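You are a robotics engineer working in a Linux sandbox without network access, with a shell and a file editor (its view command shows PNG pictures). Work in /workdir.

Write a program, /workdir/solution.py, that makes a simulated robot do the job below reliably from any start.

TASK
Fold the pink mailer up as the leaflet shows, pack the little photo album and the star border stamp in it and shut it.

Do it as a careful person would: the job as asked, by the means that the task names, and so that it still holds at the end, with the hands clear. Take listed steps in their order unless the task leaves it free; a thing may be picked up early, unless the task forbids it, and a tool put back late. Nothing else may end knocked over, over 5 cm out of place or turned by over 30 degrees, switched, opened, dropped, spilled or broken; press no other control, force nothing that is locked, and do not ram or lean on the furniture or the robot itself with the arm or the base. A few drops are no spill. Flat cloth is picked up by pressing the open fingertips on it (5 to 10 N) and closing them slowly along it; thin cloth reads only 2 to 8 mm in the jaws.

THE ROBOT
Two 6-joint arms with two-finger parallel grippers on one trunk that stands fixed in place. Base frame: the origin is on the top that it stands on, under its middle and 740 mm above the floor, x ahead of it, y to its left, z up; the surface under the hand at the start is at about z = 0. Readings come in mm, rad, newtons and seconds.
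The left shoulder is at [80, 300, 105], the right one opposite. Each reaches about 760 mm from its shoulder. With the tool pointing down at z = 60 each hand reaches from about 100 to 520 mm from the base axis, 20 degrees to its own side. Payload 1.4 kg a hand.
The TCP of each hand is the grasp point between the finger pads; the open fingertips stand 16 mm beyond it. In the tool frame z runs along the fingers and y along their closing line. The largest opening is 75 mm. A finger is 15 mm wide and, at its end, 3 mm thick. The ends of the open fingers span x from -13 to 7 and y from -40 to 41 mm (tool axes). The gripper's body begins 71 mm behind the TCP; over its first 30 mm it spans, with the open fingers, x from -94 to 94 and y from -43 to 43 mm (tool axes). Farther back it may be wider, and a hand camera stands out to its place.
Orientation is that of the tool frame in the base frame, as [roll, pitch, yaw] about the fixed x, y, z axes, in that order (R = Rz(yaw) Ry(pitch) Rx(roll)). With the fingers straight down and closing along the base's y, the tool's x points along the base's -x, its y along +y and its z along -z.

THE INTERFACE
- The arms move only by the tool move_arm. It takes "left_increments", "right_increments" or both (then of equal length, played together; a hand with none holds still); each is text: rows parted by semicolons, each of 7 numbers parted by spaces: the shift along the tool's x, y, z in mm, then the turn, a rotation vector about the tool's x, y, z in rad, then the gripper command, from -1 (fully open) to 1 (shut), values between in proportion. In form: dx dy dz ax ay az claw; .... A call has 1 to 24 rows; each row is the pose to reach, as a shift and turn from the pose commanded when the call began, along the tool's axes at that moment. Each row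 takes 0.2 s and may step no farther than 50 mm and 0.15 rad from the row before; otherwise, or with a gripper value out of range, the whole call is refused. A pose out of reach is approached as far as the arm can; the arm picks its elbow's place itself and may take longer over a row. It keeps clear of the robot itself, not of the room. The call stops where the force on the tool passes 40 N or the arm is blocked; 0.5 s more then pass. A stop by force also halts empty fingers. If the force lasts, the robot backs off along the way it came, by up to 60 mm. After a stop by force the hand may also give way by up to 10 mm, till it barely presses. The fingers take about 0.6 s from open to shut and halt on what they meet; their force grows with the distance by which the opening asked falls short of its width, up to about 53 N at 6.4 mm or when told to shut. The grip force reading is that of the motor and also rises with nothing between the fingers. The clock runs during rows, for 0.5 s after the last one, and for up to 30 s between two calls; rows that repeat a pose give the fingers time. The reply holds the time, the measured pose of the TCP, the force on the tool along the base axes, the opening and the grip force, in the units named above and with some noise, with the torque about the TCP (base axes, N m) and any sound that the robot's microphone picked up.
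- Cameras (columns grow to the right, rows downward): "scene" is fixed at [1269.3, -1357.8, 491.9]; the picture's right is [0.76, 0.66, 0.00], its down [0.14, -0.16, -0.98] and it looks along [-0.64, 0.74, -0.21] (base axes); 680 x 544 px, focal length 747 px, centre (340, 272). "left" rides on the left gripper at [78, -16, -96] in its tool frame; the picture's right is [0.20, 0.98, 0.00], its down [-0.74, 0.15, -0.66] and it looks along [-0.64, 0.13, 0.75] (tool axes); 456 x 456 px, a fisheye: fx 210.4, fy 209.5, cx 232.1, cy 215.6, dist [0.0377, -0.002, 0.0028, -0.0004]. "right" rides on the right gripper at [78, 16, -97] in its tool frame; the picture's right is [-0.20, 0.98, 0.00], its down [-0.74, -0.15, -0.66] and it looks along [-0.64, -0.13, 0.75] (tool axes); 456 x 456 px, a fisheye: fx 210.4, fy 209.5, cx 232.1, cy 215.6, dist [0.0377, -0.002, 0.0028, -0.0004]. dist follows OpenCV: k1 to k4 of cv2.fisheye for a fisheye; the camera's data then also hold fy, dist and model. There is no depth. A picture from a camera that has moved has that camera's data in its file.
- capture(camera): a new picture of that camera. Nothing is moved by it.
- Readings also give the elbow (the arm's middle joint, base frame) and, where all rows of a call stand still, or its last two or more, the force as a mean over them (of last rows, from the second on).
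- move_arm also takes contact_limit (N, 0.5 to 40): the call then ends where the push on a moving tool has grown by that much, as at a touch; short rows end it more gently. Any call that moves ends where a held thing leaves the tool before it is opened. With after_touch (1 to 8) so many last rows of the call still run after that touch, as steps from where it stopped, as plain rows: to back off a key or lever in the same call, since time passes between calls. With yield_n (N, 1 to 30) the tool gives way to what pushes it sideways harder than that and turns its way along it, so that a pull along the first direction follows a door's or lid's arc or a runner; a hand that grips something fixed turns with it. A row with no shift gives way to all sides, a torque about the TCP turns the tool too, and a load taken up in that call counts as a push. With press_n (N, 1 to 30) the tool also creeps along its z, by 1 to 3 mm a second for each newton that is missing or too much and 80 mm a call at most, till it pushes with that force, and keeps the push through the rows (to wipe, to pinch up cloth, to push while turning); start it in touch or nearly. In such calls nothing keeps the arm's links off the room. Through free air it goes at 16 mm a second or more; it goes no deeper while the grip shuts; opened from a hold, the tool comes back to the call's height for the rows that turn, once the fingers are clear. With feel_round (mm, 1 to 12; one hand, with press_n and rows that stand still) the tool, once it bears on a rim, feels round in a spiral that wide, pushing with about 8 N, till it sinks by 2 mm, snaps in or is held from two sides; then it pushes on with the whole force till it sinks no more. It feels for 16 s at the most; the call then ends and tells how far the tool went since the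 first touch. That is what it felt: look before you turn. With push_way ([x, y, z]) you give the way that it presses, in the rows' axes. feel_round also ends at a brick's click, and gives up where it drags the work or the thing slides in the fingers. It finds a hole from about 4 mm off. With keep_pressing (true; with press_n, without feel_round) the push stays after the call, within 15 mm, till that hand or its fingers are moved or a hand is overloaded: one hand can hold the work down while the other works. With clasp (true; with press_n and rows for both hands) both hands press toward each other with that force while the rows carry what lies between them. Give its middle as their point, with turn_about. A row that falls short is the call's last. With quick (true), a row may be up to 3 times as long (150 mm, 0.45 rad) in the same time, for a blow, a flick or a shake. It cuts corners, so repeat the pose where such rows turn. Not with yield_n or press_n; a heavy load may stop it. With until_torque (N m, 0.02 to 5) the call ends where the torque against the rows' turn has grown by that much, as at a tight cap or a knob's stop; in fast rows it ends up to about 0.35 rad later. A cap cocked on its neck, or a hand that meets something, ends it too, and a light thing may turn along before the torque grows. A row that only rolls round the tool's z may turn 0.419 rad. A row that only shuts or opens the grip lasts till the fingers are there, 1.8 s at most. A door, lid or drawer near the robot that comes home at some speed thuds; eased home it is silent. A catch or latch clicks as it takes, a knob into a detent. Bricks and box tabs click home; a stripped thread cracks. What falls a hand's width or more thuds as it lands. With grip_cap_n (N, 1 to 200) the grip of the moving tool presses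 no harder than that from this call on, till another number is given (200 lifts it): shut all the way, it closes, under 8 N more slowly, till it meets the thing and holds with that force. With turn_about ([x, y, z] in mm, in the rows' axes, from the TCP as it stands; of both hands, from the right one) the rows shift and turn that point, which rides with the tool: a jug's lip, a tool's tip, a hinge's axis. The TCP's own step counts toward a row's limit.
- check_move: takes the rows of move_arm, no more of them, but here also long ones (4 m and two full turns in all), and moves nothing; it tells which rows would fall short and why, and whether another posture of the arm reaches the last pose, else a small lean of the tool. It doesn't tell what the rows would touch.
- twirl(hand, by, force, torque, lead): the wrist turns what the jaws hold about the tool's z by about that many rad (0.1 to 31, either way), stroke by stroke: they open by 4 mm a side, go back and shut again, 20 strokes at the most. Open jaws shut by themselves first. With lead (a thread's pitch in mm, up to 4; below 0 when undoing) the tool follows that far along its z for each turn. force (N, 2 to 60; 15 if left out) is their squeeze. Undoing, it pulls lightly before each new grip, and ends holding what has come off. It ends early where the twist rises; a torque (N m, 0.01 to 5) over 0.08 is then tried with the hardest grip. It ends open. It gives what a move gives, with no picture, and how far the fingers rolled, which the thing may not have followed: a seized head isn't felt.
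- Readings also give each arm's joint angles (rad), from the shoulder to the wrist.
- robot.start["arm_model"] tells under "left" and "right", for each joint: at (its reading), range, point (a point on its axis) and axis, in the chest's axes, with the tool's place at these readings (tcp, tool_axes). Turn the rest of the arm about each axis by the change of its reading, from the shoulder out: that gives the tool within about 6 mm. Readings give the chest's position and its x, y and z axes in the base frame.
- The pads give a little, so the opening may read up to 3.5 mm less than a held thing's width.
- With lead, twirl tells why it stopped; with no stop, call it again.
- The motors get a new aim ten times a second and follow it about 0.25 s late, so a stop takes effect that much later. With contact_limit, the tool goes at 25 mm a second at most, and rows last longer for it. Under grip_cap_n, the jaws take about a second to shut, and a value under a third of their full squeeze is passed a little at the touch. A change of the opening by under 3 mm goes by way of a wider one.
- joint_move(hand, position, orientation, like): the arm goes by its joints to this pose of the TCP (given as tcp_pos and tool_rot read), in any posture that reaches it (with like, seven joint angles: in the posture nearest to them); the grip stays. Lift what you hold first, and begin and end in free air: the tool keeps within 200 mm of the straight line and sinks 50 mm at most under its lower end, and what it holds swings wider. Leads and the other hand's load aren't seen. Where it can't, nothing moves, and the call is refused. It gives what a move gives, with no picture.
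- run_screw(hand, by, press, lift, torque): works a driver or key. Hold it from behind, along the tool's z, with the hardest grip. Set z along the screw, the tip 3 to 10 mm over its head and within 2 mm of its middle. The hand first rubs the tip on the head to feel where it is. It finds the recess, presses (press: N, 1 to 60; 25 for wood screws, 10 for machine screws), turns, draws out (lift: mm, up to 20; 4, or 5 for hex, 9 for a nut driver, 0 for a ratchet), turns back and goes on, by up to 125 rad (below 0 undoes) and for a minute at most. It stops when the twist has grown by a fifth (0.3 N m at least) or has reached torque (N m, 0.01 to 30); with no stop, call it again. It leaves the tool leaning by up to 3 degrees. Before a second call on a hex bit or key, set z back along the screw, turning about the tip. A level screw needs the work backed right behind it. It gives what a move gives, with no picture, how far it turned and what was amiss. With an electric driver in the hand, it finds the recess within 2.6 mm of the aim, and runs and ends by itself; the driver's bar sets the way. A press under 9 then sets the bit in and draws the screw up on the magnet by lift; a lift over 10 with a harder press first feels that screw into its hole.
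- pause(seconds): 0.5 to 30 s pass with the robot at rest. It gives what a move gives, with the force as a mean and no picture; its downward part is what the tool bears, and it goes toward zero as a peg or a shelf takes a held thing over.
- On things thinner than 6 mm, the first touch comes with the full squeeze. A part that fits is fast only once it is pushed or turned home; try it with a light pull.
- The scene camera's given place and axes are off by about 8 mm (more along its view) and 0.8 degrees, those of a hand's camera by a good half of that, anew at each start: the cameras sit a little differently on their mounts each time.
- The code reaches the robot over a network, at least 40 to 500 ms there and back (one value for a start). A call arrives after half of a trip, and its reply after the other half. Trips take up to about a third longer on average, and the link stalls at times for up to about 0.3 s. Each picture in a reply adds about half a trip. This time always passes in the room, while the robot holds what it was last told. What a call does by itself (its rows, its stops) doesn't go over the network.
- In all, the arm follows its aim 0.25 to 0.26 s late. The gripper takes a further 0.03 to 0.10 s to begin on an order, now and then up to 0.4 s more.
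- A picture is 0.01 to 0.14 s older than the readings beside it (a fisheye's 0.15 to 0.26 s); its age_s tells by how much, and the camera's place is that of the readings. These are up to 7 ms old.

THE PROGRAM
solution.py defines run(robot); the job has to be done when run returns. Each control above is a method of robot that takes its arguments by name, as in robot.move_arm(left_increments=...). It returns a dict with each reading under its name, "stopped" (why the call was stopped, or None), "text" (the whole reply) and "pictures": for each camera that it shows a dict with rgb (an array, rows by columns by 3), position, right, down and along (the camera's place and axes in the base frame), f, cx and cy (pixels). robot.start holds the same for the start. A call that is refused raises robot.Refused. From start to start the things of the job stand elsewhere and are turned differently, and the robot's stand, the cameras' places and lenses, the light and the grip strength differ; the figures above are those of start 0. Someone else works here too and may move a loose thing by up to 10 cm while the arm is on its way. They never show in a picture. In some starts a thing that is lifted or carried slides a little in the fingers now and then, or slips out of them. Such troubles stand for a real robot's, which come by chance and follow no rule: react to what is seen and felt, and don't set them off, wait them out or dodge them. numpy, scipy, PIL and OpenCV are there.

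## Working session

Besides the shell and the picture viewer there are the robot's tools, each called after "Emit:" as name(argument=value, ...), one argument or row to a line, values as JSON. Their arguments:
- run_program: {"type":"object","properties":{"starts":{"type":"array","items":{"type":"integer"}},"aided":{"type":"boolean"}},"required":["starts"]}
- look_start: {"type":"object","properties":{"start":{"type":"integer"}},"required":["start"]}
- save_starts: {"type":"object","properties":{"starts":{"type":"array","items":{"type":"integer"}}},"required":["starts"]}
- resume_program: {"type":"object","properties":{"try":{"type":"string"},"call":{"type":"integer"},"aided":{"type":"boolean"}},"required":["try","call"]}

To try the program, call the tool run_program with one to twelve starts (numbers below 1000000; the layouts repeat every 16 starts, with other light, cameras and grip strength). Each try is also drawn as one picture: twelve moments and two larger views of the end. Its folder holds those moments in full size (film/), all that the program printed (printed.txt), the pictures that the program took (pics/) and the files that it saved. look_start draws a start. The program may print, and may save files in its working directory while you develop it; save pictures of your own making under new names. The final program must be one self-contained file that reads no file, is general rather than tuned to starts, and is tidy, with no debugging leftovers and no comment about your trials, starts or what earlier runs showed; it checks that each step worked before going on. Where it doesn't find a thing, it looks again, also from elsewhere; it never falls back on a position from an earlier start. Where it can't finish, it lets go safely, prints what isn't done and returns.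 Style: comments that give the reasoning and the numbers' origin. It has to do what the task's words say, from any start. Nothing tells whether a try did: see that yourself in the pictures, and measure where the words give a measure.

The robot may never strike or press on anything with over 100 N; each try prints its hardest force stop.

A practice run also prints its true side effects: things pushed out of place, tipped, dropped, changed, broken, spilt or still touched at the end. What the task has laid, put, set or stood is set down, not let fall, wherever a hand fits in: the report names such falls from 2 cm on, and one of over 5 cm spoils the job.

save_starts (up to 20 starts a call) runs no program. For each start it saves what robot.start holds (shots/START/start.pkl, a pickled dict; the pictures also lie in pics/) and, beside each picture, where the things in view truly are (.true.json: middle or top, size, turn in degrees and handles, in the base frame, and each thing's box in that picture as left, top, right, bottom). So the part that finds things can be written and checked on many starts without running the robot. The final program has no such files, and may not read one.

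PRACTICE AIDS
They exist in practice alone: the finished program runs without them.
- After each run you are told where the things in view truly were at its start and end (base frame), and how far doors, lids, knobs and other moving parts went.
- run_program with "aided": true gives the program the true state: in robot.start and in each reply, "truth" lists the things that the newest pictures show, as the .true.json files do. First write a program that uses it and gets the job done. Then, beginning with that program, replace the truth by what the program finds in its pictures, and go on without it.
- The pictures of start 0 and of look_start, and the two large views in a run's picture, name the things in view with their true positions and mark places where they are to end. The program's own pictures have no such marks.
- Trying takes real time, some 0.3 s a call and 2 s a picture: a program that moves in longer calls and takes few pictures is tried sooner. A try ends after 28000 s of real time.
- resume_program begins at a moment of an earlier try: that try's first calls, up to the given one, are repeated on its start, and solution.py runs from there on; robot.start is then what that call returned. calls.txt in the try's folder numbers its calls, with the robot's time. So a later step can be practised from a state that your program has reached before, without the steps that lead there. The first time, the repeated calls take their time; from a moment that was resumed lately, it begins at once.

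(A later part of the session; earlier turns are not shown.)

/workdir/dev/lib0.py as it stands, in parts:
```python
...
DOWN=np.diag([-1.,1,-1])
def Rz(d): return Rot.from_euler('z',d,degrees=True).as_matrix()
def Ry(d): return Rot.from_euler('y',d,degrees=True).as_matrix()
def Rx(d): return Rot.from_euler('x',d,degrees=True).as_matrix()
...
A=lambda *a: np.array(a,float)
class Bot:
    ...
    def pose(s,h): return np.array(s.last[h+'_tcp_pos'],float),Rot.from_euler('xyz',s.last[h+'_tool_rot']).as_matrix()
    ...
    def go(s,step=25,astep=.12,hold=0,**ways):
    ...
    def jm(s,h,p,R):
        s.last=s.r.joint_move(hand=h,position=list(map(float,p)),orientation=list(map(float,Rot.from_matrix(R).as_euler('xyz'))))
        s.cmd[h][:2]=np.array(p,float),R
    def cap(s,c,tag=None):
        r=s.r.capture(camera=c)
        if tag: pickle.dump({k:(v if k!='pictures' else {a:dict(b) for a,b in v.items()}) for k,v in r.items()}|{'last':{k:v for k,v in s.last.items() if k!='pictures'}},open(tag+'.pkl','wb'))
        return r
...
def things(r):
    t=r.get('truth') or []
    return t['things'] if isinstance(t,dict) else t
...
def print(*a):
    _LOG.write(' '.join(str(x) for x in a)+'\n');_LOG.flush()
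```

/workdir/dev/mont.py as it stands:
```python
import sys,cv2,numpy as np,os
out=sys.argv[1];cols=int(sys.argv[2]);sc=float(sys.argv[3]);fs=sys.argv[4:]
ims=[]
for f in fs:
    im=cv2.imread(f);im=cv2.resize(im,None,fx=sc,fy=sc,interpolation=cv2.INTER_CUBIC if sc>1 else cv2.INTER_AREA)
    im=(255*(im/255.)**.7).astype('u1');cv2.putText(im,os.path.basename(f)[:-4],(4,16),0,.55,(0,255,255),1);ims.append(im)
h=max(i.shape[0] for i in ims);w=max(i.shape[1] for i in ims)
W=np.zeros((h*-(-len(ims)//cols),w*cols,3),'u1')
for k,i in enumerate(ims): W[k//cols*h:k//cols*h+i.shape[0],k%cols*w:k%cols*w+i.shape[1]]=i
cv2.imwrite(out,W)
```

Emit:
run_program(
  starts=[11],
  aided=true,
)

```text
start 11: the program ran to its end; ended at 20 s after 10 calls; force stops 0; side effects: swap box is still touched; picture: runs/010_start11/film.png
truly, at the start (base frame, mm): pink mailer middle [224.0, -24.0, 2.0], turned 68.0 degrees; little photo album middle [201.0, -413.0, 10.0], turned 134.0 degrees; pink mailer inside top [220.0, -22.0, 3.0], turned 68.0 degrees; star border stamp middle [283.0, 299.0, 11.0], turned 151.0 degrees; pink mailer right inner wall middle [295.0, 151.0, 2.0], turned to 0.0 degrees (shut 90.0, open 0.0); pink mailer right wall top middle [282.0, 120.0, 2.0], turned to 0.0 degrees (shut 90.0, open 0.0); pink mailer right outer wall middle [269.0, 87.0, 2.0], turned to -0.0 degrees (shut 90.0, open 0.0); pink mailer right front ear middle [345.0, 45.0, 2.0], turned to -0.0 degrees (shut 90.0, open 0.0); pink mailer right back ear middle [185.0, 111.0, 2.0], turned to 0.0 degrees (shut 90.0, open 0.0); pink mailer left inner wall middle [152.0, -199.0, 2.0], turned to 0.0 degrees (shut 90.0, open 0.0); pink mailer left wall top middle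 [165.0, -167.0, 2.0], turned to 0.0 degrees (shut 90.0, open 0.0); pink mailer left front ear middle [262.0, -158.0, 2.0], turned to -0.0 degrees (shut 90.0, open 0.0); pink mailer right lid wing middle [100.0, 135.0, 2.0], turned to 0.0 degrees (shut 90.0, open 0.0); pink mailer left outer wall middle [178.0, -135.0, 2.0], turned to -0.0 degrees (shut 90.0, open 0.0); pink mailer front wall middle [305.0, -57.0, 2.0], turned to 0.0 degrees (shut 90.0, open 0.0); pink mailer back wall middle [142.0, 10.0, 2.0], turned to -0.0 degrees (shut 90.0, open 0.0)
truly, at the end (base frame, mm): pink mailer middle [251.0, -1.0, 2.0], turned 69.0 degrees; little photo album middle [201.0, -413.0, 10.0], turned 134.0 degrees; pink mailer inside top [248.0, 0.0, 3.0], turned 69.0 degrees; star border stamp middle [283.0, 299.0, 11.0], turned 151.0 degrees; pink mailer right outer wall middle [294.0, 111.0, 2.0], turned to 0.0 degrees (shut 90.0, open 0.0); pink mailer left front ear middle [293.0, -135.0, 2.0], turned to 0.0 degrees (shut 90.0, open 0.0); pink mailer front wall middle [333.0, -32.0, 2.0], turned to 0.0 degrees (shut 90.0, open 0.0); pink mailer right wall top middle [306.0, 144.0, 2.0], turned to -0.0 degrees (shut 90.0, open 0.0); pink mailer back wall middle [169.0, 30.0, 2.0], turned to 0.0 degrees (shut 90.0, open 0.0); pink mailer right front ear middle [371.0, 71.0, 2.0], turned to 0.1 degrees (shut 90.0, open 0.0); pink mailer right inner wall middle [318.0, 176.0, 2.0], turned to -0.0 degrees (shut 90.0, open 0.0); pink mailer left outer wall middle [209.0, -113.0, 2.0], turned to 0.0 degrees (shut 90.0, open 0.0); pink mailer left wall top middle [196.0, -146.0, 2.0], turned to 0.0 degrees (shut 90.0, open 0.0); pink mailer left inner wall middle [184.0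, -178.0, 2.0], turned to 0.0 degrees (shut 90.0, open 0.0); pink mailer lid middle [88.0, 61.0, 2.0], turned to -0.0 degrees (shut 90.0, open 0.0); pink mailer left back ear middle [131.0, -73.0, 2.0], turned to 0.1 degrees (shut 90.0, open 0.0)
truly, parts that move: pink mailer right inner wall turns from 90 (shut) to 0 (open) degrees: 0 at the start, 0 to 0 on the way, -0 at the end; pink mailer right wall top turns from 90 (shut) to 0 (open) degrees: 0 at the start, 0 to 0 on the way, -0 at the end; pink mailer right outer wall turns from 90 (shut) to 0 (open) degrees: -0 at the start, -0 to -0 on the way, 0 at the end; pink mailer right front ear turns from 90 (shut) to 0 (open) degrees: -0 at the start, -0 to 0.1 on the way, 0.1 at the end; pink mailer right back ear turns from 90 (shut) to 0 (open) degrees: 0 at the start, 0 to 0.1 on the way, 0.1 at the end; pink mailer left inner wall turns from 90 (shut) to 0 (open) degrees: 0 at the start, 0 to 0 on the way, 0 at the end; pink mailer left wall top turns from 90 (shut) to 0 (open) degrees: 0 at the start, 0 to 0 on the way, 0 at the end; pink mailer left front ear turns from 90 (shut) to 0 (open) degrees: -0 at the start, -0 to -0 on the way, 0 at the end
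```

```bash
cd /workdir; R=$(ls -d runs/* | tail -1); cat $R/log.txt; python3 dev/mont.py m.png 4 .7 $(ls $R/pics/*right.png | tail -8)
```

```text
 left t 5.4 cmd [229.6  46.9  17.9] err [-0.9  2.8  4.7] rot [ 0.4 -0.2  0.3] F [-2.8, 4.9, 19.7] open 74.6 
 left t 8.1 cmd [272.6  63.9  17.9] err [-2.1 -6.6  4. ] rot [-2.   0.2 -1.3] F [-4.2, 0.5, 4.9] open 75.0 
   drag {'': ([256.0, -4.0, 2.0], 72.0, 0)}
 right t 17.6 cmd [331.4 -87.8  12.8] err [23.2 -6.1  5.7] rot [-2.1 -5.9  0.3] F [7.2, -2.4, 11.1] open 0.0 
   pushed {'': ([255.0, -2.0, 2.0], 72.0, 0)}
 right t 19.4 cmd [325.2 -85.8  36. ] err [ 1.8 -1.7 -1.8] rot [-0.4 -0.4 -0.1] F [-1.0, -0.3, -1.2] open 0.0 
   20 {'': ([251.0, -1.0, 2.0], 69.0, 0)}
```

```bash
cd /workdir; cat > dev/e5.py <<'E'
def run(robot):
    b=Bot(robot);rng=np.random.default_rng(1)
    m=[t for t in things(robot.start) if t['name']=='pink mailer'][0]
    c=A(*m['centre'][:2],0)
    pickle.dump(robot.start['arm_model'],open('arm.pkl','wb'))
    b.go(left=[(None,None,1)],right=[(None,None,1)])
    for h,s in(('left',1),('right',-1)):
        if c[1]>100 and s<0: break
        for i in range(22 if c[1]<100 else 10):
            p=c+A(rng.uniform(-30,110),s*rng.uniform(-60,140),rng.uniform(40,170))
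            if c[1]>100: p=c+A(rng.uniform(-90,40),rng.uniform(-90,0),rng.uniform(60,130))
            az=np.degrees(np.arctan2(p[1]-300*s,p[0]-60))
            R=Rz(az)@Ry(-rng.uniform(0,35))@Rx(rng.uniform(-25,25))@Rz(rng.uniform(-80,80))@DOWN
            try:b.jm(h,p,R)
            except robot.Refused as e: print(e);continue
            robot.pause(seconds=.5);b.go(**{h:[(None,None,None)]});b.cap(h,'%s%02d'%(h,i))
        if c[1]<100:
          q=A(300,s*240,0) if s<0 else A(190,230,0)
          q=A(235,0,3)
          az=np.degrees(np.arctan2(q[1]-300*s,q[0]-60))
          for ty,tx,rz in[(0,0,0),(15,0,0),(35,0,0),(-15,0,0),(0,30,0),(0,-30,0),(0,0,90),(0,30,90),(0,-30,90),(30,0,90),(30,0,-90)]:
            R=Rz(az)@Ry(-ty)@Rx(tx)@Rz(rz)@DOWN;p=q-R@A(0,0,16)
            try:b.jm(h,p+A(0,0,40),R)
            except robot.Refused as e: print(e);continue
            b.go(**{h:[(p+A(0,0,12),None,None)]},step=10);out=[]
            for z in np.arange(10,-12,-1.5):
                b.go(**{h:[(p+A(0,0,z),None,None)]});pm,Rm=b.pose(h);zt=(pm+Rm@A(0,0,16)-q)[2];f=b.last[h+'_contact_force'][2];out.append('%.1f:%.1f/%.0f'%(z,zt,f))
                if f>8:break
            print(h,ty,tx,rz,' '.join(out[-6:]));b.cap(h,'%s_t_%d_%d_%d'%(h,ty,tx,rz))
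            b.go(**{h:[(p+A(0,0,40),None,None)]})
        b.jm(h,A(300,s*330,150),DOWN)
    pickle.dump(b.log,open('log.pkl','wb'))
E
cat dev/lib0.py dev/e5.py > solution.py
```

```text
(no output)
```

Emit:
run_program(
  starts=[11,15],
  aided=true,
)

```text
start 11: the program ran to its end; ended at 387 s after 444 calls; force stops 0; side effects: none; picture: runs/011_start11/film.png
truly, at the start (base frame, mm): pink mailer middle [224.0, -24.0, 2.0], turned 68.0 degrees; little photo album middle [201.0, -413.0, 10.0], turned 134.0 degrees; pink mailer inside top [220.0, -22.0, 3.0], turned 68.0 degrees; star border stamp middle [283.0, 299.0, 11.0], turned 151.0 degrees; pink mailer right inner wall middle [295.0, 151.0, 2.0], turned to 0.0 degrees (shut 90.0, open 0.0); pink mailer right wall top middle [282.0, 120.0, 2.0], turned to 0.0 degrees (shut 90.0, open 0.0); pink mailer right outer wall middle [269.0, 87.0, 2.0], turned to -0.0 degrees (shut 90.0, open 0.0); pink mailer right front ear middle [345.0, 45.0, 2.0], turned to -0.0 degrees (shut 90.0, open 0.0); pink mailer right back ear middle [185.0, 111.0, 2.0], turned to 0.0 degrees (shut 90.0, open 0.0); pink mailer left inner wall middle [152.0, -199.0, 2.0], turned to 0.0 degrees (shut 90.0, open 0.0); pink mailer left wall top middle [165.0, -167.0, 2.0], turned to 0.0 degrees (shut 90.0, open 0.0); pink mailer left front ear middle [262.0, -158.0, 2.0], turned to -0.0 degrees (shut 90.0, open 0.0); pink mailer right lid wing middle [100.0, 135.0, 2.0], turned to 0.0 degrees (shut 90.0, open 0.0); pink mailer left outer wall middle [178.0, -135.0, 2.0], turned to -0.0 degrees (shut 90.0, open 0.0); pink mailer front wall middle [305.0, -57.0, 2.0], turned to 0.0 degrees (shut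 90.0, open 0.0); pink mailer back wall middle [142.0, 10.0, 2.0], turned to -0.0 degrees (shut 90.0, open 0.0)
truly, at the end (base frame, mm): pink mailer middle [237.0, -32.0, 2.0], turned 67.0 degrees; little photo album middle [201.0, -413.0, 10.0], turned 134.0 degrees; pink mailer inside top [233.0, -30.0, 3.0], turned 67.0 degrees; star border stamp middle [283.0, 299.0, 11.0], turned 151.0 degrees; pink mailer left front ear middle [274.0, -166.0, 2.0], turned to -0.0 degrees (shut 90.0, open 0.0); pink mailer left inner wall middle [164.0, -206.0, 2.0], turned to -0.0 degrees (shut 90.0, open 0.0); pink mailer right inner wall middle [309.0, 143.0, 2.0], turned to -0.0 degrees (shut 90.0, open 0.0); pink mailer left wall top middle [177.0, -175.0, 2.0], turned to 0.0 degrees (shut 90.0, open 0.0); pink mailer left outer wall middle [191.0, -142.0, 2.0], turned to 0.0 degrees (shut 90.0, open 0.0); pink mailer right wall top middle [296.0, 111.0, 2.0], turned to -0.0 degrees (shut 90.0, open 0.0); pink mailer right back ear middle [199.0, 103.0, 2.0], turned to 0.0 degrees (shut 90.0, open 0.0); pink mailer right outer wall middle [283.0, 79.0, 2.0], turned to 0.0 degrees (shut 90.0, open 0.0); pink mailer front wall middle [318.0, -65.0, 2.0], turned to 0.1 degrees (shut 90.0, open 0.0); pink mailer right lid wing middle [114.0, 128.0, 2.0], turned to 0.0 degrees (shut 90.0, open 0.0); pink mailer left back ear middle [114.0, -100.0, 2.0], turned to 0.0 degrees (shut 90.0, open 0.0); pink mailer right front ear middle [359.0, 37.0, 2.0], turned to 0.0 degrees (shut 90.0, open 0.0)
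truly, parts that move: pink mailer right inner wall turns from 90 (shut) to 0 (open) degrees: 0 at the start, 0 to 0 on the way, -0 at the end; pink mailer right wall top turns from 90 (shut) to 0 (open) degrees: 0 at the start, 0 to 0 on the way, -0 at the end; pink mailer right outer wall turns from 90 (shut) to 0 (open) degrees: -0 at the start, -0 to -0 on the way, 0 at the end; pink mailer right front ear turns from 90 (shut) to 0 (open) degrees: -0 at the start, -0 to -0 on the way, 0 at the end; pink mailer right back ear turns from 90 (shut) to 0 (open) degrees: 0 at the start, 0 to 0 on the way, 0 at the end; pink mailer left inner wall turns from 90 (shut) to 0 (open) degrees: 0 at the start, 0 to 0 on the way, -0 at the end; pink mailer left wall top turns from 90 (shut) to 0 (open) degrees: 0 at the start, 0 to 0 on the way, 0 at the end; pink mailer left front ear turns from 90 (shut) to 0 (open) degrees: -0 at the start, -0 to -0 on the way, -0 at the end

start 15: the program ran to its end; ended at 39 s after 42 calls; force stops 0; side effects: none; picture: runs/011_start15/film.png
truly, at the start (base frame, mm): pink mailer middle [238.0, 141.0, 2.0], turned 73.0 degrees; little photo album middle [134.0, -119.0, 10.0], turned 152.0 degrees; pink mailer inside top [234.0, 142.0, 3.0], turned 73.0 degrees; star border stamp middle [252.0, 544.0, 11.0], turned 62.0 degrees; pink mailer right front ear middle [353.0, 221.0, 2.0], turned to -0.0 degrees (shut 90.0, open 0.0); pink mailer right inner wall middle [293.0, 322.0, 2.0], turned to 0.0 degrees (shut 90.0, open 0.0); pink mailer right wall top middle [283.0, 289.0, 2.0], turned to 0.0 degrees (shut 90.0, open 0.0); pink mailer right outer wall middle [273.0, 256.0, 2.0], turned to -0.0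 degrees (shut 90.0, open 0.0); pink mailer front wall middle [322.0, 115.0, 2.0], turned to 0.0 degrees (shut 90.0, open 0.0); pink mailer right back ear middle [187.0, 271.0, 2.0], turned to 0.0 degrees (shut 90.0, open 0.0); pink mailer back wall middle [154.0, 166.0, 2.0], turned to -0.0 degrees (shut 90.0, open 0.0); pink mailer right lid wing middle [100.0, 287.0, 2.0], turned to 0.0 degrees (shut 90.0, open 0.0); pink mailer left front ear middle [290.0, 10.0, 2.0], turned to -0.0 degrees (shut 90.0, open 0.0); pink mailer left outer wall middle [204.0, 26.0, 2.0], turned to -0.0 degrees (shut 90.0, open 0.0); pink mailer left inner wall middle [184.0, -41.0, 2.0], turned to 0.0 degrees (shut 90.0, open 0.0); pink mailer lid middle [71.0, 191.0, 2.0], turned to -0.0 degrees (shut 90.0, open 0.0)
truly, at the end (base frame, mm): pink mailer middle [238.0, 141.0, 2.0], turned 73.0 degrees; little photo album middle [134.0, -119.0, 10.0], turned 152.0 degrees; pink mailer inside top [234.0, 142.0, 3.0], turned 73.0 degrees; star border stamp middle [252.0, 544.0, 11.0], turned 62.0 degrees; pink mailer right inner wall middle [293.0, 322.0, 2.0], turned to 0.0 degrees (shut 90.0, open 0.0); pink mailer right wall top middle [283.0, 289.0, 2.0], turned to 0.0 degrees (shut 90.0, open 0.0); pink mailer right outer wall middle [273.0, 256.0, 2.0], turned to -0.0 degrees (shut 90.0, open 0.0); pink mailer right front ear middle [353.0, 221.0, 2.0], turned to -0.0 degrees (shut 90.0, open 0.0); pink mailer right back ear middle [187.0, 271.0, 2.0], turned to 0.0 degrees (shut 90.0, open 0.0); pink mailer right lid wing middle [100.0, 287.0, 2.0], turned to 0.0 degrees (shut 90.0, open 0.0); pink mailer front wall middle [322.0, 115.0, 2.0], turned to 0.0 degrees (shut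 90.0, open 0.0); pink mailer back wall middle [154.0, 166.0, 2.0], turned to -0.0 degrees (shut 90.0, open 0.0); pink mailer lid middle [71.0, 191.0, 2.0], turned to -0.0 degrees (shut 90.0, open 0.0); pink mailer left front ear middle [290.0, 10.0, 2.0], turned to -0.0 degrees (shut 90.0, open 0.0); pink mailer left outer wall middle [204.0, 26.0, 2.0], turned to -0.0 degrees (shut 90.0, open 0.0); pink mailer left back ear middle [124.0, 60.0, 2.0], turned to 0.0 degrees (shut 90.0, open 0.0)
truly, parts that move: pink mailer right front ear turns from 90 (shut) to 0 (open) degrees: -0 at the start, -0 to -0 on the way, -0 at the end; pink mailer right inner wall turns from 90 (shut) to 0 (open) degrees: 0 at the start, 0 to 0 on the way, 0 at the end; pink mailer right wall top turns from 90 (shut) to 0 (open) degrees: 0 at the start, 0 to 0 on the way, 0 at the end; pink mailer right outer wall turns from 90 (shut) to 0 (open) degrees: -0 at the start, -0 to -0 on the way, -0 at the end; pink mailer front wall turns from 90 (shut) to 0 (open) degrees: 0 at the start, 0 to 0 on the way, 0 at the end; pink mailer right back ear turns from 90 (shut) to 0 (open) degrees: 0 at the start, 0 to 0 on the way, 0 at the end; pink mailer back wall turns from 90 (shut) to 0 (open) degrees: -0 at the start, -0 to -0 on the way, -0 at the end; pink mailer right lid wing turns from 90 (shut) to 0 (open) degrees: 0 at the start, 0 to 0 on the way, 0 at the end
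```

```bash
cd /workdir; ls runs; cat runs/011*/log.txt runs/012*/log.txt
```

```text
002_start7
003_start11
004_start11
005_start11
006_start11
007_start11
008_start11
009_start11
010_start11
011_start11
011_start15
it found no way there; nothing moved
left 0 0 0 4.0:5.6/0 2.5:4.2/0 1.0:2.7/2 -0.5:2.2/3 -2.0:1.8/8 -3.5:1.6/10
left 15 0 0 8.5:9.7/0 7.0:8.7/0 5.5:6.0/0 4.0:5.0/2 2.5:4.7/3 1.0:4.4/8
left 35 0 0 10.0:10.2/1 8.5:8.9/3 7.0:8.6/7 5.5:8.4/8 4.0:8.2/12
left -15 0 0 5.5:7.6/1 4.0:6.2/0 2.5:4.7/-0 1.0:3.8/4 -0.5:3.5/5 -2.0:3.4/11
left 0 30 0 5.5:6.0/-0 4.0:5.2/1 2.5:3.8/2 1.0:3.5/5 -0.5:3.2/6 -2.0:2.8/10
left 0 -30 0 2.5:3.3/1 1.0:2.9/4 -0.5:2.5/4 -2.0:2.1/7 -3.5:1.6/8 -5.0:1.3/10
left 0 0 90 5.5:6.2/1 4.0:5.2/1 2.5:3.4/1 1.0:3.2/6 -0.5:2.9/8 -2.0:2.1/12
left 0 30 90 8.5:9.8/1 7.0:8.3/1 5.5:7.2/1 4.0:5.9/3 2.5:5.7/5 1.0:5.4/11
left 0 -30 90 4.0:6.0/2 2.5:6.1/5 1.0:5.8/5 -0.5:5.6/6 -2.0:5.4/8 -3.5:4.9/8
left 30 0 90 5.5:5.9/1 4.0:5.4/3 2.5:5.0/6 1.0:5.0/5 -0.5:4.8/6 -2.0:4.6/9
left 30 0 -90 7.0:7.7/0 5.5:6.9/2 4.0:6.3/3 2.5:6.5/6 1.0:5.9/6 -0.5:5.8/9
right 0 0 0 5.5:6.7/0 4.0:4.9/1 2.5:2.8/0 1.0:1.7/3 -0.5:1.2/7 -2.0:1.0/9
right 15 0 0 8.5:9.5/1 7.0:8.7/1 5.5:7.1/0 4.0:5.9/3 2.5:5.6/7 1.0:5.0/9
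right 35 0 0 10.0:12.3/8 8.5:11.8/15
right -15 0 0 1.0:3.5/0 -0.5:1.1/1 -2.0:0.8/5 -3.5:0.5/8 -5.0:0.2/7 -6.5:-0.2/10
right 0 30 0 2.5:3.4/0 1.0:2.4/1 -0.5:1.9/7 -2.0:1.8/8 -3.5:1.5/6 -5.0:0.9/9
right 0 -30 0 -0.5:0.9/3 -2.0:0.7/2 -3.5:0.2/5 -5.0:-0.0/6 -6.5:-0.4/8 -8.0:-0.8/11
right 0 0 90 7.0:7.9/0 5.5:6.8/0 4.0:5.5/2 2.5:4.1/1 1.0:3.7/4 -0.5:3.1/10
right 0 30 90 10.0:11.5/1 8.5:10.0/1 7.0:8.6/0 5.5:6.4/0 4.0:5.7/5 2.5:5.6/9
right 0 -30 90 4.0:5.9/3 2.5:5.6/4 1.0:5.5/4 -0.5:5.5/5 -2.0:5.0/6 -3.5:4.4/8
right 30 0 90 10.0:10.7/1 8.5:10.1/2 7.0:9.5/6 5.5:9.5/8
right 30 0 -90 10.0:11.5/5 8.5:11.3/5 7.0:11.2/7 5.5:10.9/11cat: 'runs/012*/log.txt': No such file or directory
```

```bash
cd /workdir; cat > dev/flatfit.py <<'E'
import numpy as np,cv2,pickle,glob,sys
from scipy.spatial.transform import Rotation as Rot
from scipy.optimize import least_squares
from scipy.ndimage import map_coordinates
np.set_printoptions(precision=2,suppress=True,linewidth=200)
rm=lambda v:Rot.from_rotvec(v).as_matrix()
rv=lambda R:Rot.from_matrix(R).as_rotvec()
def pc(c,P):
    x,y,z=P[...,0],P[...,1],P[...,2]
    r=np.hypot(x,y)+1e-9;th=np.arctan2(r,z);k=c['dist'];td=th*(1+k[0]*th**2+k[1]*th**4+k[2]*th**6+k[3]*th**8)
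    return np.stack([c['cx']+c['f']*td*x/r,c['cy']+c['fy']*td*y/r],-1)
half=[(119,11),(119,85),(117.5,85),(117.5,113),(104,135),(63,135),(59.5,131),None,(58,137),(58,151.3),(53.5,151.3),(53.5,217.5),(42,217.5),None,(19,217.5),(-19,217.5),None,(-42,217.5),(-53.5,217.5),(-53.5,151.3),(-58,151.3),(-58,137),None,(-59.5,131),(-63,135),(-104,135),(-117.5,113),(-117.5,95),None,(-175,128),(-208,128),(-221,77),None,(-232,72),(-265,72),None,(-287,45),(-287,0)]
P=[];N=[]
for s in(1,-1):
  for a,b in zip(half,half[1:]):
    if a is None or b is None: continue
    a=np.array(a,float);b=np.array(b,float);L=np.linalg.norm(b-a)
    if L<9: continue
    t=(b-a)/L
    for u in np.arange(3,L-2.9,3): p=a+u*t;P.append((p[0],s*p[1],3));N.append((t[1],-s*t[0],0))
P=np.array(P);N=np.array(N)
def pink(rgb):
    f=cv2.GaussianBlur(rgb.astype('f4'),(0,0),.6);return f[...,0]-1.7*f[...,1]+.7*f[...,2],f.sum(2)/3
def load(f):
    d=pickle.load(open(f,'rb'));c=list(d['pictures'].values())[0]
    m=[t for t in d['truth'] if t['name']=='pink mailer'][0]
    M=rm([0,0,np.radians(m['yaw']-90)]);o=np.array(m['centre'][:2]+[0.])
    R=np.stack([c['right'],c['down'],c['along']],1);U,_,V=np.linalg.svd(R);R=U@V
    return d,c,M,o,M.T@R,M.T@(c['position']-o)
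def fit(c,R,t):
    pk,br=pink(c['rgb'])
    for W in(22,16,10,6,4,3):
        uv=pc(c,(P-t)@R);T=np.cross(N,[0,0,1]);tg=pc(c,(P+T*.5-t)@R)-uv;n=np.stack([tg[:,1],-tg[:,0]],1);n/=np.linalg.norm(n,axis=1)[:,None]
        n*=np.sign(((pc(c,(P+N*.5-t)@R)-uv)*n).sum(1))[:,None]
        s=np.arange(-W-2,W+2.01,.5);Q=uv[:,None]+s[None,:,None]*n[:,None]
        v=map_coordinates(pk,[Q[...,1],Q[...,0]],order=1,cval=np.nan);bb=map_coordinates(br,[Q[...,1],Q[...,0]],order=1)
        g=np.nan_to_num(v[:,:-4]-v[:,4:]);i=g[:,2:-2].argmax(1)+2;k=np.arange(len(P))
        a,b_,e=g[k,i-1],g[k,i],g[k,i+1];off=s[i+2]+.5*np.clip(.5*(a-e)/(a-2*b_+e-1e-9),-1,1)
        ok=(b_>12)&(bb[k,np.minimum(i+7,len(s)-1)]>50)&(v[k,np.minimum(i+6,len(s)-1)]<.5*v[k,i-1])
        q=(uv+off[:,None]*n)[ok]
        r=least_squares(lambda x:((pc(c,(P[ok]-t-x[3:])@(rm(x[:3]/100)@R))-q)*n[ok]).sum(1),np.zeros(6),loss='cauchy',f_scale=W/6)
        R=rm(r.x[:3]/100)@R;t=t+r.x[3:]
    return R,t,ok.sum(),np.median(abs(r.fun))
if __name__=='__main__':
    X,Y=np.meshgrid(np.arange(-300,130,.25),np.arange(230,-10,-.25));acc=0;ws=0;out={}
    for f in sorted(glob.glob('runs/011_start1*/*t[0-9][0-9].pkl')+glob.glob('runs/011_start11/*_t_*.pkl')):
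        try:
            d,c,M,o,R0,t0=load(f);R,t,n,e=fit(c,R0,t0)
        except Exception as x: print(f,x);continue
        out[f]=(R,t,n,e)
        if n>120 and e<.45 and '_t_' not in f:
          for s in(1,-1):
            Pm=np.stack([X,s*Y,0*X+3],-1)-t;uv=pc(c,Pm@R).astype('f4');im=cv2.remap(c['rgb'],uv[...,0],uv[...,1],cv2.INTER_CUBIC).astype('f4')
            dd=np.linalg.norm(Pm,axis=2);w=(t[2]/dd)**6/(dd/200)**6*(cv2.GaussianBlur(im.mean(2),(0,0),8)>70)+1e-9
            acc=acc+im*w[...,None];ws=ws+w
    print(np.array([v[2:] for v in out.values()]).T)
    pickle.dump(out,open('dev/fits.pkl','wb'))
    im=np.clip((acc/ws[...,None]-50)*1.8,0,255).astype('u1')[...,::-1].copy()
    for x in range(-300,130,10):
        for y in range(0,230,10): cv2.circle(im,(int((x+300)*4),int((230-y)*4)),2 if x%50==y%50==0 else 0,(255,0,0),-1)
    cv2.imwrite('m.png',im)
E
python3 dev/flatfit.py
```

```text
[[203.   168.   241.   225.   175.   184.   206.   200.   259.   176.   169.   224.   166.   260.   177.   250.   251.   159.   157.   268.   172.   205.   158.   176.   165.   126.   137.   139.
  155.   151.   120.   159.   205.   144.   161.   160.   175.   249.   286.   176.   135.   184.   165.   185.   208.   263.   190.   199.   167.   163.   171.   207.   139.   207.   113.    91.
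  256.   119.   179.   144.   166.   136.   157.   161.   152.   167.   169.   213.   228.   237.   236.   218.   194.   268.   184.  ]
 [  0.32   0.28   0.48   0.33   0.27   0.37   0.26   0.3    0.41   0.32   0.28   0.35   0.3    0.39   0.3    0.35   0.48   0.3    0.31   0.41   0.43   0.5    0.48   0.2    0.56   0.21   0.28   0.21
    0.35   0.23   0.26   0.23   0.28   0.3    0.35   0.26   0.28   0.29   0.44   0.3    0.21   0.33   0.4    0.3    0.33   0.38   0.33   0.34   0.4    0.3    0.28   0.39   0.21   0.36   0.16   0.17
    0.36   0.21   0.45   0.3    0.21   0.22   0.37   0.44   0.18   0.33   0.26   0.32   0.41   0.39   0.4    0.53   0.23   0.41   0.39]]
```

View /workdir/m.png

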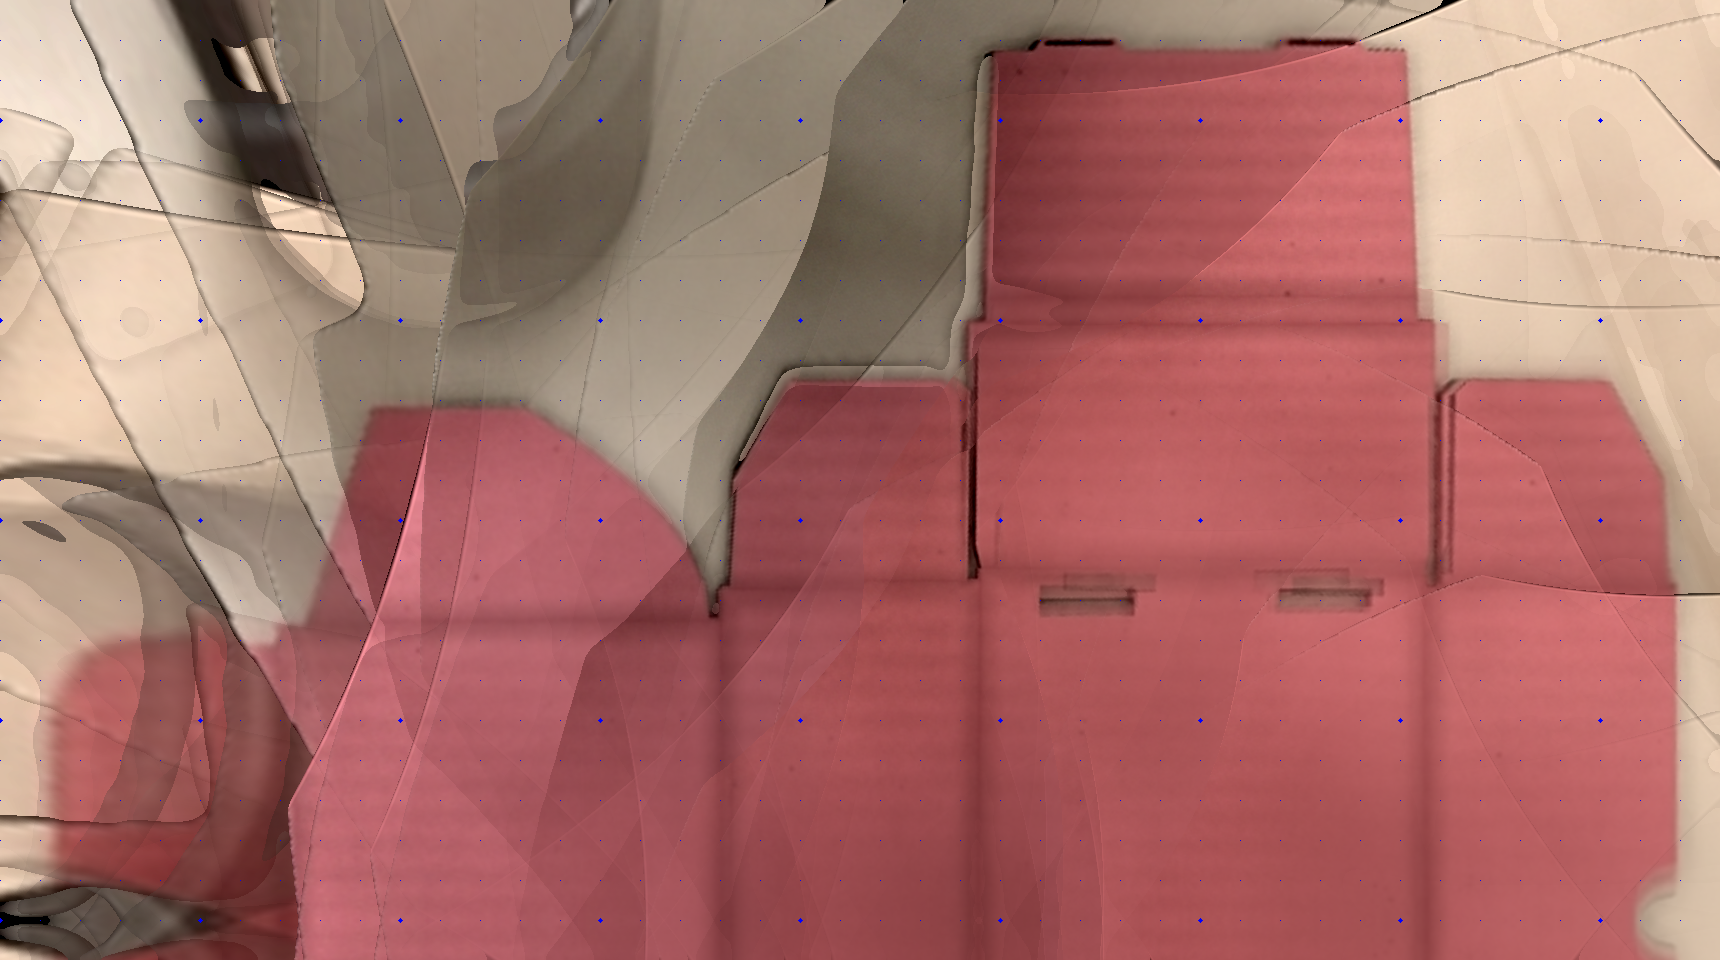

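```bash
cd /workdir; python3 - <<'E'
import re
s=open('dev/flatfit.py').read()
s=re.sub(r'half=\[.*\]\n',"half=[(119,11),(119,85),None,(117.3,85),(116,112),(102.7,136),(66,136),None,(58.2,138),(58.2,151.3),None,(54.3,158),(51.7,219),(42,219),None,(19,219),(-19,219),None,(-42,219),(-51.7,219),(-54.3,158),None,(-58.2,151.3),(-58.2,138),None,(-66,136),(-102.7,136),(-116,112),(-117,95),None,(-129,95),(-140,108),(-154,120),(-169,129.5),(-207,129.5),(-224,77),None,(-232,73),(-265,72),None,(-287,45),(-287,0)]\n",s)
s=s.replace("return R,t,ok.sum(),np.median(abs(r.fun))","""sc=((pc(c,(P[ok]+N[ok]-t)@R)-pc(c,(P[ok]-t)@R))*n[ok]).sum(1);RES.append((np.where(ok)[0],-r.fun/sc,sc))
    return R,t,ok.sum(),np.median(abs(r.fun))""").replace("def pink","RES=[]\ndef pink")
s=s.replace("P.append((p[0]","SEG.append((tuple(a),tuple(b),u/L));P.append((p[0]").replace("P=[];N=[]","P=[];N=[];SEG=[]")
s=s.replace("print(np.array([v[2:] for v in out.values()]).T)","""print(np.median([v[3] for v in out.values()]))
    I,E,S=[np.concatenate(x) for x in zip(*RES)]
    for key in dict.fromkeys(x[:2] for x in SEG):
        m=np.array([SEG[i][:2]==key for i in I])&(S>.6)&(abs(E)<3);u=np.array([SEG[i][2] for i in I[m]])
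        if m.sum()>10: print(np.array(key).ravel(),m.sum(),'%.2f %.2f'%(np.median(E[m][u<=.5]),np.median(E[m][u>=.45]) if (u>=.45).any() else 0))
    g=(acc/ws[...,None]).mean(2);g=cv2.GaussianBlur(g,(0,0),3)-cv2.GaussianBlur(g,(0,0),16)
    for y0,x0,x1 in[(88,-15,15),(150.5,-40,40),(158,-40,40),(85,70,105),(85,-105,-70),(77,-210,-140)]:
        pr=g[:,(x0+300)*4:(x1+300)*4].mean(1);ys=Y[:,0];k=abs(ys-y0)<3.5;print('crease y',y0,ys[k][pr[k].argmin()])
    for x0 in(56.5,-56.5,-119,-229):
        pr=g[700:880].mean(0);xs=X[0];k=abs(xs-x0)<5;print('crease x',x0,xs[k][pr[k].argmin()])""")
open('dev/flatfit.py','w').write(s)
E
python3 dev/flatfit.py
cat > dev/kin.py <<'E'
import sys;sys.path.insert(0,'dev')
from flatfit import *
AM=pickle.load(open('runs/011_start11/arm.pkl','rb'));F=pickle.load(open('dev/fits.pkl','rb'))
J=[0,1,3,4,5,6]
def fk(h,q,full=False):
    m=AM[h];R=np.eye(3);t=np.zeros(3);ax=[];pt=[]
    for j,a in zip(J,q):
        k=np.array(m['axis'][j]);k=k/np.linalg.norm(k);p=np.array(m['point'][j])+[0,0,105];ax.append(R@k);pt.append(R@p+t)
        r=rm(k*(a-m['at'][j]));t=t+R@(p-r@p);R=R@r
    T=np.array(m['tool_axes']).T;U,_,V=np.linalg.svd(T)
    o=R@(np.array(m['tcp'])+[0,0,105])+t,R@U@V
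    return (*o,np.array(ax),np.array(pt)) if full else o
def grav(h,q):
    p,R,ax,pt=fk(h,q,True);ms=[(1,1.3,(pt[1]+pt[2])/2),(2,.9,(pt[2]+pt[3])/2),(3,.45,pt[4]),(4,.4,pt[5]),(5,.6,p+R@[-40,0,-90])]
    return np.array([sum(np.cross(c-pt[j],[0,0,-9.81*m])@ax[j] for k,m,c in ms if k>=j)/1000 for j in range(6)])
if __name__=='__main__':
  for h in('left','right'):
    D=[]
    for f,(R,t,n,e) in F.items():
        if 'start11/'+h in f and '_t_' not in f and n>110:
            d,c,M,o,R0,t0=load(f);q=np.array(d['last'][h+'_joint angles'])[J];p=np.array(d['last'][h+'_tcp_pos']);Rt=Rot.from_euler('xyz',d['last'][h+'_tool_rot']).as_matrix()
            D.append((q,M@R,M@t+o,grav(h,q),p,Rt,Rt.T@M@R0,Rt.T@(c['position']-p)))
    print(h,'fk vs read',np.array([fk(h,d[0])[0]-d[4] for d in D]).std(0),np.array([d[7] for d in D]).mean(0),np.array([d[7] for d in D]).std(0))
    Rc,tc=D[0][6],np.array([d[7] for d in D]).mean(0)
    for mode in('none','off','flex','flex+bl'):
        def res(x,pri=True):
            r=[];Mz=rm([0,0,x[14]/100]);o=np.array([224,-24,0])
            for q,R,t,g,*_ in D:
                dq=np.radians(x[:6]*(mode!='none')+('flex' in mode)*x[15:21]*g+('bl' in mode)*x[21:27]*np.tanh(g/.02))
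                p,Rt=fk(h,q+dq);Rw=Mz@R;tw=Mz@(t-o)*(1+x[27]/100)+o+[x[12],x[13],0]
                Rv=Rw@(rm(np.radians(x[6:9]))@Rc).T;pv=tw-Rv@(tc+x[9:12])
                r.append([*(pv-p),*np.degrees(rv(Rv@Rt.T))*2.5])
            return np.r_[np.ravel(r),x*.1] if pri else np.array(r)
        r=least_squares(res,np.zeros(28),loss='soft_l1');x=r.x
        print(mode,'rms',np.sqrt((res(x,False)**2).mean(0))/[1,1,1,2.5,2.5,2.5],'off',x[:6],'cam',x[6:12],'box',x[12:15],x[27].round(2),'flex',x[16:21],'bl',x[22:27])
E
python3 dev/kin.py
```

```text
0.2034121013156952
[119.  11. 119.  85.] 1436 0.17 0.17
[117.3  85.  116.  112. ] 430 -0.24 -0.34
[116.  112.  102.7 136. ] 294 -0.58 -0.58
[102.7 136.   66.  136. ] 619 0.15 0.22
[ 58.2 138.   58.2 151.3] 219 0.21 0.18
[ 54.3 158.   51.7 219. ] 1089 -0.15 -0.27
[ 51.7 219.   42.  219. ] 40 -0.30 -0.25
[ 19. 219. -19. 219.] 154 -0.15 -0.15
[-42.  219.  -51.7 219. ] 16 -0.16 -0.03
[-51.7 219.  -54.3 158. ] 1010 -0.15 -0.12
[-58.2 151.3 -58.2 138. ] 235 0.12 0.16
[ -66.   136.  -102.7  136. ] 463 0.27 0.25
[-102.7  136.  -116.   112. ] 343 -0.27 -0.26
[-116.  112. -117.   95.] 220 0.12 0.14
[-129.   95. -140.  108.] 210 0.18 0.37
[-140.  108. -154.  120.] 193 0.12 -0.05
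[-154.   120.  -169.   129.5] 128 -0.24 -0.33
[-169.   129.5 -207.   129.5] 141 0.16 0.18
[-207.   129.5 -224.    77. ] 30 -0.44 -0.06
[-232.   73. -265.   72.] 13 -2.41 -1.62
crease y 88 88.0
crease y 150.5 150.0
crease y 158 157.5
crease y 85 84.25
crease y 85 85.0
crease y 77 75.75
crease x 56.5 56.5
crease x -56.5 -55.75
crease x -119 -119.0
crease x -229 -230.75
left fk vs read [0.16 0.25 0.25] [ 77.46 -16.03 -96.79] [0.26 0.61 0.2 ]
none rms [1.94 1.95 2.24 0.97 0.64 0.52] off [0. 0. 0. 0. 0. 0.] cam [ -1.38   0.95  -1.06   2.9  -10.35   2.31] box [-5.77 -3.42 -2.  ] 1.69 flex [0. 0. 0. 0. 0.] bl [0. 0. 0. 0. 0.]
off rms [1.47 1.61 1.29 0.29 0.43 0.38] off [-0.82  0.97  0.37  0.53  0.57  2.88] cam [-0.81 -0.61  1.95  4.69 -1.67 -1.21] box [-1.78  4.89 -0.73] 0.61 flex [0. 0. 0. 0. 0.] bl [0. 0. 0. 0. 0.]
flex rms [1.29 1.63 0.98 0.36 0.36 0.38] off [-0.8  -0.85 -1.19  0.56  0.72  2.75] cam [-0.73 -0.47  1.66  3.75 -2.    0.23] box [-2.63  7.1  -0.49] 0.31 flex [0.14 0.43 0.   0.5  3.24] bl [0. 0. 0. 0. 0.]
flex+bl rms [1.29 1.63 0.98 0.35 0.36 0.38] off [-0.79 -0.4  -0.56  0.3   0.72  2.77] cam [-0.72 -0.5   1.67  3.81 -1.96  0.32] box [-2.74  7.12 -0.51] 0.29 flex [0.14 0.41 0.02 0.54 0.01] bl [-0.4  -0.56  0.3  -0.01  0.35]
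right fk vs read [0.28 0.16 0.29] [ 78.54  16.59 -96.24] [0.5  0.37 0.24]
none rms [1.38 2.03 2.65 1.54 1.58 0.68] off [0. 0. 0. 0. 0. 0.] cam [-0.23  2.68 -4.13 -1.77 -6.8   0.27] box [-6.02  9.23  1.12] 2.57 flex [0. 0. 0. 0. 0.] bl [0. 0. 0. 0. 0.]
off rms [1.24 1.6  1.34 0.32 0.32 0.34] off [-1.52  0.58 -0.25  2.71 -0.11 -2.88] cam [-0.52  0.55 -1.06 -1.95 -1.38  2.01] box [-3.96 -2.79 -1.8 ] 1.13 flex [0. 0. 0. 0. 0.] bl [0. 0. 0. 0. 0.]
flex rms [1.01 1.51 1.29 0.36 0.33 0.33] off [-1.63  1.66 -0.58  2.7  -0.14 -2.83] cam [-0.52  0.57 -1.07 -0.96 -1.36  3.04] box [-1.88 -0.61 -2.04] 1.78 flex [-0.12 -0.12  0.73  0.21  3.1 ] bl [0. 0. 0. 0. 0.]
flex+bl rms [0.95 1.51 1.23 0.4  0.31 0.34] off [-1.61  0.83 -0.32  1.36 -0.16 -2.73] cam [-0.51  0.55 -1.16 -0.96 -1.55  3.22] box [-1.9  -0.65 -2.01] 1.68 flex [-0.12 -0.11  0.71  1.33  0.17] bl [ 0.83 -0.32  1.36 -0.22  0.2 ]
```

```bash
cd /workdir; cat > dev/tips.py <<'E'
import sys;sys.path.insert(0,'dev')
from flatfit import *
# mean finger picture over starts, drawn on the plane tool x = 5
Y,Z=np.meshgrid(np.arange(-80,80,.2),np.arange(30,-70,-.2));ims=[]
for h in('left','right'):
    acc=0;cs=[]
    for s in range(16):
        d=pickle.load(open(f'shots/{s}/start.pkl','rb'));c=d['pictures'][h]
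        p=np.array(d[h+'_tcp_pos']);Rt=Rot.from_euler('xyz',d[h+'_tool_rot']).as_matrix();R=np.stack([c['right'],c['down'],c['along']],1)
        uv=pc(c,(np.stack([0*Y+5,Y,Z],-1)@Rt.T+p-c['position'])@R).astype('f4');im=cv2.remap(c['rgb'],uv[...,0],uv[...,1],cv2.INTER_CUBIC).astype('f4')
        acc=acc+im/16;cs.append([*(Rt.T@(c['position']-p)),*(Rt.T@c['along']),c['f'],c['cx'],c['cy']])
        if s==11: one=im
    print(np.mean(cs,0),np.std(cs,0))
    im=np.clip(np.vstack([acc,one])*2,0,255).astype('u1')[...,::-1].copy()
    for k in(0,500):
      for y in range(-80,80,10):
        for z in range(-60,30,10): cv2.circle(im,((y+80)*5,k+(30-z)*5),3 if y==z==0 else 1,(0,255,255),-1)
    ims.append(im)
cv2.imwrite('m.png',np.hstack(ims))
E
python3 dev/tips.py
```

```text
[ 77.99 -16.38 -96.95  -0.64   0.13   0.75 210.4  232.1  215.6 ] [0.65 0.44 0.21 0.   0.   0.   0.   0.   0.  ]
[ 78.37  16.26 -96.01  -0.64  -0.13   0.75 210.4  232.1  215.6 ] [0.58 0.38 0.19 0.   0.   0.   0.   0.   0.  ]
```

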